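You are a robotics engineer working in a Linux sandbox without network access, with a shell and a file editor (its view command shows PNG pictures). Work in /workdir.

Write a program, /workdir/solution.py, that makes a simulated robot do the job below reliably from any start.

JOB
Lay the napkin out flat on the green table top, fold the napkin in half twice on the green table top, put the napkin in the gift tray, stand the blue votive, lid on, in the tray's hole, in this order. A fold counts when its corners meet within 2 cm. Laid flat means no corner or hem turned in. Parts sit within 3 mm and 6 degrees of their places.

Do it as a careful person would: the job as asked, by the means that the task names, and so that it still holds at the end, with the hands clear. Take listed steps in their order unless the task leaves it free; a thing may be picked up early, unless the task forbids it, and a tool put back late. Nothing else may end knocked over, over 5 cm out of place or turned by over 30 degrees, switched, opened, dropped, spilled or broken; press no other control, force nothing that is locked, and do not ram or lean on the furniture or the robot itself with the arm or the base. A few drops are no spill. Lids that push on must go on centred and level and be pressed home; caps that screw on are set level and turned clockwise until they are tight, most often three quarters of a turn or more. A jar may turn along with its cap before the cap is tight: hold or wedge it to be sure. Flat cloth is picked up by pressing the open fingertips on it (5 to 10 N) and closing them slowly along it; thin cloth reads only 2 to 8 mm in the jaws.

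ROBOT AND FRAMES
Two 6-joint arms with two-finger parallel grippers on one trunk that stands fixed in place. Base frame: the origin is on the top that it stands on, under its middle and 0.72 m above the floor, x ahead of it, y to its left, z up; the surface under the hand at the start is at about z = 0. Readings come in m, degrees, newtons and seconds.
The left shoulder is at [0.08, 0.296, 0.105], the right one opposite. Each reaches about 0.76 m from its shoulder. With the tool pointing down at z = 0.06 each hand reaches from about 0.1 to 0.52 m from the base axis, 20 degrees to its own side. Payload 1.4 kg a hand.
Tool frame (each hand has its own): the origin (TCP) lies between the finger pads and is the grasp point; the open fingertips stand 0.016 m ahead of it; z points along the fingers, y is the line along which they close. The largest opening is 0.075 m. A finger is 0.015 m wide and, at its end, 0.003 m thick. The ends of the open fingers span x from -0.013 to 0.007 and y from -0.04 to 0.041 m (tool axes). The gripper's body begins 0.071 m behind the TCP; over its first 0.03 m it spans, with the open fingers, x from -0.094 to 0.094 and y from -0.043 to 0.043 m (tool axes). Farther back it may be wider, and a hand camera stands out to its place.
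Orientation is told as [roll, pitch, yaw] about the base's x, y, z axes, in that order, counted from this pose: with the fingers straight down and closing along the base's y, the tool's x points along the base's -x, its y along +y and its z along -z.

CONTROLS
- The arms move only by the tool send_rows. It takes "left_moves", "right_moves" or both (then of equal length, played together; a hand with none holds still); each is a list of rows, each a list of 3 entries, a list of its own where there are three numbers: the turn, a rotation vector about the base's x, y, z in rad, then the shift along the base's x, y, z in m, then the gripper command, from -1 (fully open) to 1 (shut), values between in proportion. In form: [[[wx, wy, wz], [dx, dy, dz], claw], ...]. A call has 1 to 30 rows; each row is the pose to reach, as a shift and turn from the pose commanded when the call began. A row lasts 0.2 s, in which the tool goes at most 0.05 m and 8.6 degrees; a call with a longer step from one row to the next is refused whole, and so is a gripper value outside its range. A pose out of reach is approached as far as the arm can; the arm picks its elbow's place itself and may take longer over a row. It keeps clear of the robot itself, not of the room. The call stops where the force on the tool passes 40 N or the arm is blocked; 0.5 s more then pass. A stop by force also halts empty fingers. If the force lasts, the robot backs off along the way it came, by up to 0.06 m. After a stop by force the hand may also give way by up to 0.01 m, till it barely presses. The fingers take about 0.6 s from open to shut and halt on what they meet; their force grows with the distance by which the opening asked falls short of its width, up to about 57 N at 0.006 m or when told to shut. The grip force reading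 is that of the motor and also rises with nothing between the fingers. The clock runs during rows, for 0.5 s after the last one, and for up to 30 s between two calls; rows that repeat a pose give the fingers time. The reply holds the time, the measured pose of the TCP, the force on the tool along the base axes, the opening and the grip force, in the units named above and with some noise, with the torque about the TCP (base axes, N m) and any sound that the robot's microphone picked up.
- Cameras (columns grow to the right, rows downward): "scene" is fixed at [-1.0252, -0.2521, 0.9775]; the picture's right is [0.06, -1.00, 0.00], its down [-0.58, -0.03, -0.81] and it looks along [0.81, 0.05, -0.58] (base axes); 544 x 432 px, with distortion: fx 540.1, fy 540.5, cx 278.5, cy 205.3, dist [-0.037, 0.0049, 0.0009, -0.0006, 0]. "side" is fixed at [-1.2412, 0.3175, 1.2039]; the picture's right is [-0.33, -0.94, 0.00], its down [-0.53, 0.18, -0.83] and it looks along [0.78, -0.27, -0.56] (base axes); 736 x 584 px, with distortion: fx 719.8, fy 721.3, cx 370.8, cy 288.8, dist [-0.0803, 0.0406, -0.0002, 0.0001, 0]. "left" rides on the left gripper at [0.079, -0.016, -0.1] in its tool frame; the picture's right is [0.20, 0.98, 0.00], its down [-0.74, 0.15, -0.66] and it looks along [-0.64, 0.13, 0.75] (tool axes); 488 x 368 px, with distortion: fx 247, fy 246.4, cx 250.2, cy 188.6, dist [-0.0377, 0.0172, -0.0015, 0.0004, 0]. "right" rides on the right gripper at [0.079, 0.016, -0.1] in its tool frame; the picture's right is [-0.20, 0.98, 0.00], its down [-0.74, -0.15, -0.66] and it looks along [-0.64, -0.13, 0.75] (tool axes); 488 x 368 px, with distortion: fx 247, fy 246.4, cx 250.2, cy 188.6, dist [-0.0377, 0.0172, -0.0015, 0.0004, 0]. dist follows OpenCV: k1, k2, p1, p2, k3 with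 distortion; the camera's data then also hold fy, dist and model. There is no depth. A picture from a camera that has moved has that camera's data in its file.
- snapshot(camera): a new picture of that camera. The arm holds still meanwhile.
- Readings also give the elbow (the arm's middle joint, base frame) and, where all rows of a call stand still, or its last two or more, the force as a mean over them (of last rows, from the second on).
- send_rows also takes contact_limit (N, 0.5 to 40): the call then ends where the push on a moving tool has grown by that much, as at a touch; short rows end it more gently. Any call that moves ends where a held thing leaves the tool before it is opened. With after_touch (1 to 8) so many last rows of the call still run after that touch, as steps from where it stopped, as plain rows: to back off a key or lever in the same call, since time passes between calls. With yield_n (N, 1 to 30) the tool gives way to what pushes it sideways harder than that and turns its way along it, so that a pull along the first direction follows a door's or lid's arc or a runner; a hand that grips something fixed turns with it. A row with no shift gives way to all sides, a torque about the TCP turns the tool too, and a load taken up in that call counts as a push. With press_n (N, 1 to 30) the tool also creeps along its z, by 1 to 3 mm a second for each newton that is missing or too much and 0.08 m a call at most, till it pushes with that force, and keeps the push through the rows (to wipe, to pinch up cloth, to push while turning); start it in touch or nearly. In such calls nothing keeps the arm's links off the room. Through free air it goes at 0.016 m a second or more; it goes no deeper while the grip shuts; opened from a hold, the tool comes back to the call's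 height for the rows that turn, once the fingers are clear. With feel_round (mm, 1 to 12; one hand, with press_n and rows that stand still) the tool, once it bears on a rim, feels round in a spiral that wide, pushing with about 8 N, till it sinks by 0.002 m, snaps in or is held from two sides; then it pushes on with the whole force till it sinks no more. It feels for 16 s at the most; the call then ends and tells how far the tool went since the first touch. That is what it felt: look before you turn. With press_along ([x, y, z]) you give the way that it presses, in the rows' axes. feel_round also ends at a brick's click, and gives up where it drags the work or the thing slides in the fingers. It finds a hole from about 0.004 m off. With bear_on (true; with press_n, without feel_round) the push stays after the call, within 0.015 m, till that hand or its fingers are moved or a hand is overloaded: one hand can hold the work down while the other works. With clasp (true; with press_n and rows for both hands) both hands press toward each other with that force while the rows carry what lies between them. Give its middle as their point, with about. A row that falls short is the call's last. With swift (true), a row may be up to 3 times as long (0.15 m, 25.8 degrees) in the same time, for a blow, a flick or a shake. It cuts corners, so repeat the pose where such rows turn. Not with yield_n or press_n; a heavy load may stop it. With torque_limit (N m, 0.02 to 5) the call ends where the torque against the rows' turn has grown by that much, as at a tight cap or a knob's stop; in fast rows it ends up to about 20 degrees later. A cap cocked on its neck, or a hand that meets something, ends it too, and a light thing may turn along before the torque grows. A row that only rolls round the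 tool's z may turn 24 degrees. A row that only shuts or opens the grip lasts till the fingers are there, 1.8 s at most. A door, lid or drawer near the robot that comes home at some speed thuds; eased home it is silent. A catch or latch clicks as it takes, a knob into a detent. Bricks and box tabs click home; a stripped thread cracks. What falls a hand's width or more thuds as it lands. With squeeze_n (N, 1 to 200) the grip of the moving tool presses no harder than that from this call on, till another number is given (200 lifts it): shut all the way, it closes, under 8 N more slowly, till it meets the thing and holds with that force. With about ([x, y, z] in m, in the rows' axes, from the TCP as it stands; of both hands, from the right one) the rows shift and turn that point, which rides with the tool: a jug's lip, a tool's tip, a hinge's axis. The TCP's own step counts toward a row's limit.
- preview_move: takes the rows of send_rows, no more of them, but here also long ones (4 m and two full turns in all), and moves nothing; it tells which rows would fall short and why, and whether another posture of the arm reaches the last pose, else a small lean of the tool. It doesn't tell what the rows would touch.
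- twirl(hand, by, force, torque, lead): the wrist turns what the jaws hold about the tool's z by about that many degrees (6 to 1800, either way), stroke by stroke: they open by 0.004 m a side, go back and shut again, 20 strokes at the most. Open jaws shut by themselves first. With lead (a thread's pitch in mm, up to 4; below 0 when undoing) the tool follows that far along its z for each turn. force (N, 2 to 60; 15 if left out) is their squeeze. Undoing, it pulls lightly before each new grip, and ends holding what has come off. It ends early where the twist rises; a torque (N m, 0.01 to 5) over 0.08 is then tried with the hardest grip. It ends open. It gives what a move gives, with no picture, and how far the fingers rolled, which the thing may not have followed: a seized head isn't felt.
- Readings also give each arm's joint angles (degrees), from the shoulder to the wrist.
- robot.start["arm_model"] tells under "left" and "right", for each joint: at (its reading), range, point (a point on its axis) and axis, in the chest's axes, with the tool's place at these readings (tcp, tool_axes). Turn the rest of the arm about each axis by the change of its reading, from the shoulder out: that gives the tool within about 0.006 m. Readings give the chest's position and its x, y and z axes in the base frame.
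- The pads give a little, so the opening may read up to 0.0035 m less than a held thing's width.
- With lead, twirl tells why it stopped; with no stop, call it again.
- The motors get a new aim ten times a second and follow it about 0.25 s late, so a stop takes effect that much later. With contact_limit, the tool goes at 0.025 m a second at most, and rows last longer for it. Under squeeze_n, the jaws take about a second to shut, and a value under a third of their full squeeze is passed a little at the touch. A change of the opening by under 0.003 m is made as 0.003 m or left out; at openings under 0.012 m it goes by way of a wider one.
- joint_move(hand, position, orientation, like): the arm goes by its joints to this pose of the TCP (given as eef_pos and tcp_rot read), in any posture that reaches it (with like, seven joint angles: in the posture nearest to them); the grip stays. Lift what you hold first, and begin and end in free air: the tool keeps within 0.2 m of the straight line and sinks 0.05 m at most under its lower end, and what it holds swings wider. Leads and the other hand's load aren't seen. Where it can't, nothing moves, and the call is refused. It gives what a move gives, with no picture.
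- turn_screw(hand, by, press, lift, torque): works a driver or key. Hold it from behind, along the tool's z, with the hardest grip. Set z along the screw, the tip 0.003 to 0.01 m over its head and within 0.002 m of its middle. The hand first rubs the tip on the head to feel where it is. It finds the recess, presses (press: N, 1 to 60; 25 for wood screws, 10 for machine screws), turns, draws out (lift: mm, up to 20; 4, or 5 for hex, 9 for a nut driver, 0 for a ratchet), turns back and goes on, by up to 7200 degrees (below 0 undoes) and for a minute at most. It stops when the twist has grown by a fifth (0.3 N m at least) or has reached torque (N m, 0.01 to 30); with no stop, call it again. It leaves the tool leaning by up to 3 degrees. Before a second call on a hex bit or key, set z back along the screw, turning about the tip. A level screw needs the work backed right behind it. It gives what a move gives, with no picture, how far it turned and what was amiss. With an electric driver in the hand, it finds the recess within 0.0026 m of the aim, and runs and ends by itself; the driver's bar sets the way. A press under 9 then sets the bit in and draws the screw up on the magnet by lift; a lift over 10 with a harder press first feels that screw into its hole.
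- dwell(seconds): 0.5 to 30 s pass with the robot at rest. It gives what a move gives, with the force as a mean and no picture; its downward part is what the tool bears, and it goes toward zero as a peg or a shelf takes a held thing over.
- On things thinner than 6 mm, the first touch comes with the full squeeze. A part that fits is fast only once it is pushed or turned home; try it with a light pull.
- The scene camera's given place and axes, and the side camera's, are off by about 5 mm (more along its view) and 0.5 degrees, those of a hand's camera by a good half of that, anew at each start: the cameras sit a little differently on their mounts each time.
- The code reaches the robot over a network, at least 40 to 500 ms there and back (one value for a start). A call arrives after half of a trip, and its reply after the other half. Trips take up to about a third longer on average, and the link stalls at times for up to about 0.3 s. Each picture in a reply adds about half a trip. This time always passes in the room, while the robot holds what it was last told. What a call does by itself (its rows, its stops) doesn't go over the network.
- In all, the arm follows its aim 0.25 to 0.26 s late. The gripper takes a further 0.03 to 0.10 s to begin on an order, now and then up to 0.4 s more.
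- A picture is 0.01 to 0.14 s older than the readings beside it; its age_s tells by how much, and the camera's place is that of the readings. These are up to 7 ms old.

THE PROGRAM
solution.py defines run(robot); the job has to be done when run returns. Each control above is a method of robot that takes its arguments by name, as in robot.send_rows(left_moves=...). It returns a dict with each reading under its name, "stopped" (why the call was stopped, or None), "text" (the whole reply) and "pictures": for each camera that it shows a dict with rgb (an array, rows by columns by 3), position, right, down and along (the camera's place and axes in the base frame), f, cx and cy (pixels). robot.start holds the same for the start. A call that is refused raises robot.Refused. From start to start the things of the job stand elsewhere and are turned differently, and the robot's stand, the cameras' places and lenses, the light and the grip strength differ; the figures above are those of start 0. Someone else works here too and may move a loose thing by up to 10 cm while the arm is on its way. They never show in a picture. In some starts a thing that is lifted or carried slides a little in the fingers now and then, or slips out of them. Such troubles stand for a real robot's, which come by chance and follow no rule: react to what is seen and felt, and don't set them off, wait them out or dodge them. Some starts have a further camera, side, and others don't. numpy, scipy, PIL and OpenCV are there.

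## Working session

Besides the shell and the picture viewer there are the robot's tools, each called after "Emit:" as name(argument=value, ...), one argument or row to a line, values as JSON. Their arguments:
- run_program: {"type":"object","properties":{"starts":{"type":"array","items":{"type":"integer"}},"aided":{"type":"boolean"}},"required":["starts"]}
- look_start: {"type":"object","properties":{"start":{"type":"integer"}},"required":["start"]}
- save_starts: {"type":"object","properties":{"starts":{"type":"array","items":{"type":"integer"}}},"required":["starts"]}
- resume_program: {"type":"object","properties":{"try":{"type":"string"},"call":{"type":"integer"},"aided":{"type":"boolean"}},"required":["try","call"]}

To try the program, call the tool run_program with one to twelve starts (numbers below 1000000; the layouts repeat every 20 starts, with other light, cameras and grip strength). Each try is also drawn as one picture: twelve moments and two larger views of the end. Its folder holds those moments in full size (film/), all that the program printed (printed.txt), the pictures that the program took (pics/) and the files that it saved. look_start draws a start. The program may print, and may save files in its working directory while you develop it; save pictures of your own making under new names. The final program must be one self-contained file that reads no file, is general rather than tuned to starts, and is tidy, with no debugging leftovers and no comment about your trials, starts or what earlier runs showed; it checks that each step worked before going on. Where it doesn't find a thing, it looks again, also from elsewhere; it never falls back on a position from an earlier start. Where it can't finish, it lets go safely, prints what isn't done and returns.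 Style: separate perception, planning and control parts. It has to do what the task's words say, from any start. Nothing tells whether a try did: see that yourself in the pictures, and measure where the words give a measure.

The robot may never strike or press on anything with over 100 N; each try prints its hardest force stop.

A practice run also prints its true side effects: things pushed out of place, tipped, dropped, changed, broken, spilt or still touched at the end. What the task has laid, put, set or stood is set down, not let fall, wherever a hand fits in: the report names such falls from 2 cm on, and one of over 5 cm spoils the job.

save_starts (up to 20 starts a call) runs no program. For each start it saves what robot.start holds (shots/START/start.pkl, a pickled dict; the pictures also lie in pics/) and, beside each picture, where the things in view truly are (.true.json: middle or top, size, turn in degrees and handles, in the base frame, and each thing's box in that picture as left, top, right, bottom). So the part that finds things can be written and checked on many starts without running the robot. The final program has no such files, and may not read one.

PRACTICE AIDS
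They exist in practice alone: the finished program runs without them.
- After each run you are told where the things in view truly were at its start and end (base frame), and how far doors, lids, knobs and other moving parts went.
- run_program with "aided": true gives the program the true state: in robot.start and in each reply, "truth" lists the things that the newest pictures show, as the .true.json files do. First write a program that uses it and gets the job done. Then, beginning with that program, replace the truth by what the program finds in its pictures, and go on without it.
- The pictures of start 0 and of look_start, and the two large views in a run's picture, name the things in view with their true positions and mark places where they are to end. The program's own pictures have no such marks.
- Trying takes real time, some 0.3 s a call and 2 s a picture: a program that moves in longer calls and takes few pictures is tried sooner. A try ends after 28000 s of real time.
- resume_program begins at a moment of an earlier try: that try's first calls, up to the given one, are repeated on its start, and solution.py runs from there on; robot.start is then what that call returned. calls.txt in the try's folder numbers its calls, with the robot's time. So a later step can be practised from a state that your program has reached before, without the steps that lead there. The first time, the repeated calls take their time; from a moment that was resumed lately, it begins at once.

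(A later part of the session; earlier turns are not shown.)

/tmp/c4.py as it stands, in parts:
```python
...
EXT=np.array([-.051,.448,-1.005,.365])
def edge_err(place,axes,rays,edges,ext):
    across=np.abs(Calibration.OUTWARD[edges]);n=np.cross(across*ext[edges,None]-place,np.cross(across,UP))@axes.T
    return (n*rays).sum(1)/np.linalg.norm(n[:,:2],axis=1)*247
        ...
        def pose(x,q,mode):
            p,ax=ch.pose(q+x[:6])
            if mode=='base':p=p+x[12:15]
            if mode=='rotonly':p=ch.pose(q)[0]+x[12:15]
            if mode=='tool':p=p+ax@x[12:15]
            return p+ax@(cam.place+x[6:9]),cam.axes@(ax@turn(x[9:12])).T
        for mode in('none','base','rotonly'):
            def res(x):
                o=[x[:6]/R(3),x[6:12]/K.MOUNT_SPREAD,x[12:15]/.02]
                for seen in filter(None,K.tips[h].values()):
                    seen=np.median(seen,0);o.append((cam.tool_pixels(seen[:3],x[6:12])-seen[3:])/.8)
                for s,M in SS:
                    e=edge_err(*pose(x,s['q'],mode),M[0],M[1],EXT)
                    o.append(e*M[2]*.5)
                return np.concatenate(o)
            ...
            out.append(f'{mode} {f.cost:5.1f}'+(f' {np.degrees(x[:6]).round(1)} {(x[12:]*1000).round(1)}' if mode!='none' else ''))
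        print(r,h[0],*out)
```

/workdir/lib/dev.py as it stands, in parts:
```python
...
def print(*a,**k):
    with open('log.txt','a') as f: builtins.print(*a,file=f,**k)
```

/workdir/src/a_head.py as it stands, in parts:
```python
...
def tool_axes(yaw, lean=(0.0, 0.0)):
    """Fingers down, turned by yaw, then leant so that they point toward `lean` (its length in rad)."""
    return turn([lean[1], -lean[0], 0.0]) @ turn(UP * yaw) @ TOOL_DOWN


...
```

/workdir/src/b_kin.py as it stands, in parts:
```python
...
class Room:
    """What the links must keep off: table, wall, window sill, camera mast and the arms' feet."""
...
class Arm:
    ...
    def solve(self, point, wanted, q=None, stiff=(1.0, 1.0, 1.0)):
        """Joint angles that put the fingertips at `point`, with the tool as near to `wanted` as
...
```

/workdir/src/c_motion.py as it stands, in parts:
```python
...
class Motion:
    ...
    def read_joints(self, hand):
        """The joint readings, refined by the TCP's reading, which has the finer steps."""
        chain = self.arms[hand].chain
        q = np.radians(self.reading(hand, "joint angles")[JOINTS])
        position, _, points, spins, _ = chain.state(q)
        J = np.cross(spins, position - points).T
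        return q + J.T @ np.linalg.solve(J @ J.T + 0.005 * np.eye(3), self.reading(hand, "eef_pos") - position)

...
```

```bash
cd /workdir; python - <<'E'
s=open('/tmp/c4.py').read()
s=s.replace("for mode in('none','base','rotonly'):","for mode in('base',):")
s=s.replace("        print(r,h[0],*out)","""        m.reply=S[0]['state'];q0=m.read_joints(h);dp=ch.pose(q0+x[:6])[0]+x[12:]-ch.pose(q0)[0]
        print(r,h[0],*out,'| start err',(dp*1000).round(1),'at',ch.pose(q0)[0], 'mount',(x[6:9]*1000).round(1),np.degrees(x[9:12]).round(1))""")
s=s.replace("o=[x[:6]/R(3),","o=[x[:6]/R([.5,.7,.7,3,3,3]),")
open('/tmp/c4.py','w').write(s)
E
python /tmp/c4.py
```

```text
0 l base   8.6 [-0.1 -0.2 -0.2  0.3 -1.4  4. ] [ 1.1  5.8 -0.7] | start err [-0.1 -0.6  1.1] at [0.3   0.242 0.133] mount [ 2.2  2.5 -1.3] [ 0.  -0.6 -0.2]
0 r base  15.8 [-0.3  1.   0.1 -0.7 -2.1 -0.6] [ 3.3 -9.9  4.3] | start err [ 8.8 -8.  -1.5] at [ 0.238 -0.462  0.13 ] mount [ 2.6 -0.7  1.5] [ 0.  -1.4  0.1]
1 l base  11.5 [-0.1 -0.1 -0.3 -0.7 -0.6 -2. ] [-0.5 -0.5  0. ] | start err [ 3.  -1.1  1. ] at [0.299 0.242 0.136] mount [ 7.2  1.6 -2.8] [-0.  -0.3 -0.1]
1 r base  29.4 [ 0.2  0.9 -0.6 -2.6 -2.3 -1.9] [ -6.6 -14.7   3.5] | start err [  8.8 -18.5  -0.2] at [ 0.236 -0.462  0.131] mount [ 0.5 -1.2 -0.8] [-0.2 -0.3 -0.1]
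2 l base  17.6 [ 0.5 -0.2 -0.7 -0.6  2.3  3.2] [-3.9 -1.5 -1.8] | start err [ 2.1 -0.8  0.9] at [0.299 0.243 0.14 ] mount [ 1.4 -0.   1. ] [ 0.1 -0.3 -0.1]
2 r base  25.6 [ 0.5  0.1  0.5 -1.7  0.5 -1.3] [0.7 1.6 4.5] | start err [ 5.5 -1.9  1.6] at [ 0.238 -0.461  0.13 ] mount [ 1.6  0.5 -2.5] [-0.2 -0.5 -0.1]
3 l base  13.2 [-0.1  0.2 -0.8  3.2 -1.4 -2. ] [11.8  1.2 -4.7] | start err [1.6 1.1 0.3] at [0.3   0.242 0.13 ] mount [-0.9 -0.8  2.6] [-0.3 -0.3 -0.1]
3 r base  17.5 [-0.1  0.6  0.1 -0.5 -2.   2.4] [ 2.3 -6.3  2.7] | start err [ 7.  -1.1 -1. ] at [ 0.238 -0.462  0.13 ] mount [ 2.1 -0.4 -4.8] [ 0.  -0.6  0.1]
4 l base   9.3 [-0.   0.4 -0.8 -2.1 -0.4 -1.3] [-10.6   0.7   1. ] | start err [ 1.2 -1.8  1. ] at [0.298 0.243 0.146] mount [ 1.5 -3.5  3.6] [ 0.  -0.3  0. ]
4 r base  15.6 [ 0.1  0.7  0.1 -1.2 -0.7  0.3] [ 0.8 -1.8  2.8] | start err [ 6.1 -2.4 -1.1] at [ 0.238 -0.461  0.13 ] mount [-1.5  0.2 -0.3] [-0.1 -0.8  0. ]
5 l base   9.0 [ 0.2 -0.2 -0.2  2.8  0.6 -4.8] [11.8 -5.  -2.5] | start err [1.4 1.7 1.1] at [0.3   0.242 0.13 ] mount [ 0.  -2.2  1.5] [-0.  -0.7  0. ]
5 r base  10.0 [-0.1  0.1 -0.7  1.8 -0.9  2.4] [ 6.8 -3.3 -1.9] | start err [4.4 3.2 0.9] at [ 0.238 -0.462  0.13 ] mount [-0.8  0.3  1.7] [-0.1 -0.4 -0.1]
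6 l base  15.4 [-0.2  0.4 -0.5  1.2 -0.9  3.6] [ 7.8  3.4 -1.7] | start err [ 4.9 -0.5 -0.2] at [0.3   0.242 0.129] mount [ 2.3 -1.3 -0.3] [-0.2 -0.5 -0.1]
6 r base  16.6 [-0.1  0.6 -0.2  1.5 -1.2  0.2] [10.1 -1.7  0.6] | start err [ 7.8  4.  -0.1] at [ 0.238 -0.462  0.13 ] mount [ 2.4 -2.4 -1.1] [-0.2 -0.3 -0. ]
7 l base  56.0 [-0.1  0.1 -0.2 -5.1 -1.2  0.7] [-19.5   2.7   2.7] | start err [ 2.3 -5.2  0.6] at [0.299 0.242 0.143] mount [1.5 1.2 1.7] [ 0.4 -0.3 -0. ]
7 r base  23.1 [ 0.   0.4 -0.3  3.  -0.5 -2.1] [15.2  1.7 -0.6] | start err [7.2 7.7 1.1] at [ 0.238 -0.462  0.13 ] mount [ 8.   1.5 -4.2] [-0.5 -0.4 -0.1]
```

```bash
cd /workdir; python - <<'E'
s=open('/tmp/c4.py').read()
s=s.replace("m.reply=S[0]['state'];q0=m.read_joints(h);","a=m.arms[h];a.room=Room(2,[]);a.offset=np.zeros(6);q0=a.solve(np.array([.297+.006,.242*(1 if h=='left' else -1),.13-.016]),tool_axes(0))[0];")
s=s.replace("        print(r,h[0],*out,","""        if r==7 and h=='left':
            for s,M in SS:print('    ',np.degrees(s['q']).round(0),M[1],edge_err(*pose(x,s['q'],mode),M[0],M[1],EXT).round(1))
        print(r,h[0],*out,""")
open('/tmp/c4.py','w').write(s)
E
python /tmp/c4.py
```

```text
0 l base   8.6 [-0.1 -0.2 -0.2  0.3 -1.4  4. ] [ 1.1  5.8 -0.7] | start err [-0.1 -0.6  1.1] at [0.3   0.242 0.13 ] mount [ 2.2  2.5 -1.3] [ 0.  -0.6 -0.2]
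0 r base  15.8 [-0.3  1.   0.1 -0.7 -2.1 -0.6] [ 3.3 -9.9  4.3] | start err [ 5.4 -4.8 -0.4] at [ 0.3   -0.242  0.13 ] mount [ 2.6 -0.7  1.5] [ 0.  -1.4  0.1]
1 l base  11.5 [-0.1 -0.1 -0.3 -0.7 -0.6 -2. ] [-0.5 -0.5  0. ] | start err [ 3.  -1.1  1. ] at [0.3   0.242 0.13 ] mount [ 7.2  1.6 -2.8] [-0.  -0.3 -0.1]
1 r base  29.4 [ 0.2  0.9 -0.6 -2.6 -2.3 -1.9] [ -6.6 -14.7   3.5] | start err [ 5.3 -6.4  0.7] at [ 0.3   -0.242  0.13 ] mount [ 0.5 -1.2 -0.8] [-0.2 -0.3 -0.1]
2 l base  17.6 [ 0.5 -0.2 -0.7 -0.6  2.3  3.2] [-3.9 -1.5 -1.8] | start err [ 2.2 -0.8  0.9] at [0.3   0.242 0.13 ] mount [ 1.4 -0.   1. ] [ 0.1 -0.3 -0.1]
2 r base  25.6 [ 0.5  0.1  0.5 -1.7  0.5 -1.3] [0.7 1.6 4.5] | start err [5.5 2.5 1.2] at [ 0.3   -0.242  0.13 ] mount [ 1.6  0.5 -2.5] [-0.2 -0.5 -0.1]
3 l base  13.2 [-0.1  0.2 -0.8  3.2 -1.4 -2. ] [11.8  1.2 -4.7] | start err [1.6 1.2 0.3] at [0.3   0.242 0.13 ] mount [-0.9 -0.8  2.6] [-0.3 -0.3 -0.1]
3 r base  17.5 [-0.1  0.6  0.1 -0.5 -2.   2.4] [ 2.3 -6.3  2.7] | start err [3.  1.2 0.1] at [ 0.3   -0.242  0.13 ] mount [ 2.1 -0.4 -4.8] [ 0.  -0.6  0.1]
4 l base   9.3 [-0.   0.4 -0.8 -2.1 -0.4 -1.3] [-10.6   0.7   1. ] | start err [ 1.3 -1.9  1.1] at [0.3   0.242 0.13 ] mount [ 1.5 -3.5  3.6] [ 0.  -0.3  0. ]
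4 r base  15.6 [ 0.1  0.7  0.1 -1.2 -0.7  0.3] [ 0.8 -1.8  2.8] | start err [ 4.9  1.8 -0.9] at [ 0.3   -0.242  0.13 ] mount [-1.5  0.2 -0.3] [-0.1 -0.8  0. ]
5 l base   9.0 [ 0.2 -0.2 -0.2  2.8  0.6 -4.8] [11.8 -5.  -2.5] | start err [1.4 1.7 1.2] at [0.3   0.242 0.13 ] mount [ 0.  -2.2  1.5] [-0.  -0.7  0. ]
5 r base  10.0 [-0.1  0.1 -0.7  1.8 -0.9  2.4] [ 6.8 -3.3 -1.9] | start err [ 1.8 -0.1  1.6] at [ 0.3   -0.242  0.13 ] mount [-0.8  0.3  1.7] [-0.1 -0.4 -0.1]
6 l base  15.4 [-0.2  0.4 -0.5  1.2 -0.9  3.6] [ 7.8  3.4 -1.7] | start err [ 4.9 -0.5 -0.3] at [0.3   0.242 0.13 ] mount [ 2.3 -1.3 -0.3] [-0.2 -0.5 -0.1]
6 r base  16.6 [-0.1  0.6 -0.2  1.5 -1.2  0.2] [10.1 -1.7  0.6] | start err [4.5 0.5 0.8] at [ 0.3   -0.242  0.13 ] mount [ 2.4 -2.4 -1.1] [-0.2 -0.3 -0. ]
     [11.  4. 96. 80. 90. 11.] [1 1 1 1 3 3] [0.5 1.1 0.9 1.3 0.8 1.1]
     [ 52. -27.  87.  84.  68.  97.] [1 1 0 0 0 0] [ 1.1 -1.  -5.  -4.8 -4.1 -3.6]
     [ 22. -21.  98.  84.  70.  93.] [1 1 3 3] [ 0.9  0.9  0.5 -0.4]
     [ 51. -50. 119.  83.  70. 108.] [0 0] [11.6 20.7]
     [ 27.  -2.  90.  64.  72. 115.] [1 1] [-8.3 -5.3]
     [ 38.  -9.  76.  75.  57. 104.] [1 1 0 0] [0.8 0.4 0.4 1.2]
     [-30. -20.  98.  81.  70. 113.] [1 1 3 3] [-0.6 -0.2  1.3  1. ]
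     [ 41.  -2. 101.  59. 107.   6.] [1 1] [-0.8  0.7]
     [ 40.   2.  96.  75. 116.  98.] [1 1 3 3] [-0.2 -0.2  0.3 -0.4]
     [ 44.   3.  96.  70.  99. -62.] [1 1] [-0.8 -0.3]
     [75. -0. 98. 82. 90. -0.] [1 1] [-0.3  0.7]
     [ 66.  -5. 103.  82.  90.  59.] [1 1 1 1 3 3] [-3.2 -2.7 -1.  -0.   0.4  0.1]
     [ 84.  -5. 103.  82.  90. -59.] [0 0 0 0] [-1.4  0.2  2.3  3. ]
     [ -0.   0. 130.  53.  90.   0.] [1 1 3 3] [ 0.5  0.6 -0.6 -1.1]
7 l base  56.0 [-0.1  0.1 -0.2 -5.1 -1.2  0.7] [-19.5   2.7   2.7] | start err [ 2.3 -5.2  0.7] at [0.3   0.242 0.13 ] mount [1.5 1.2 1.7] [ 0.4 -0.3 -0. ]
7 r base  23.1 [ 0.   0.4 -0.3  3.  -0.5 -2.1] [15.2  1.7 -0.6] | start err [ 4.3 -0.7  1.7] at [ 0.3   -0.242  0.13 ] mount [ 8.   1.5 -4.2] [-0.5 -0.4 -0.1]
```

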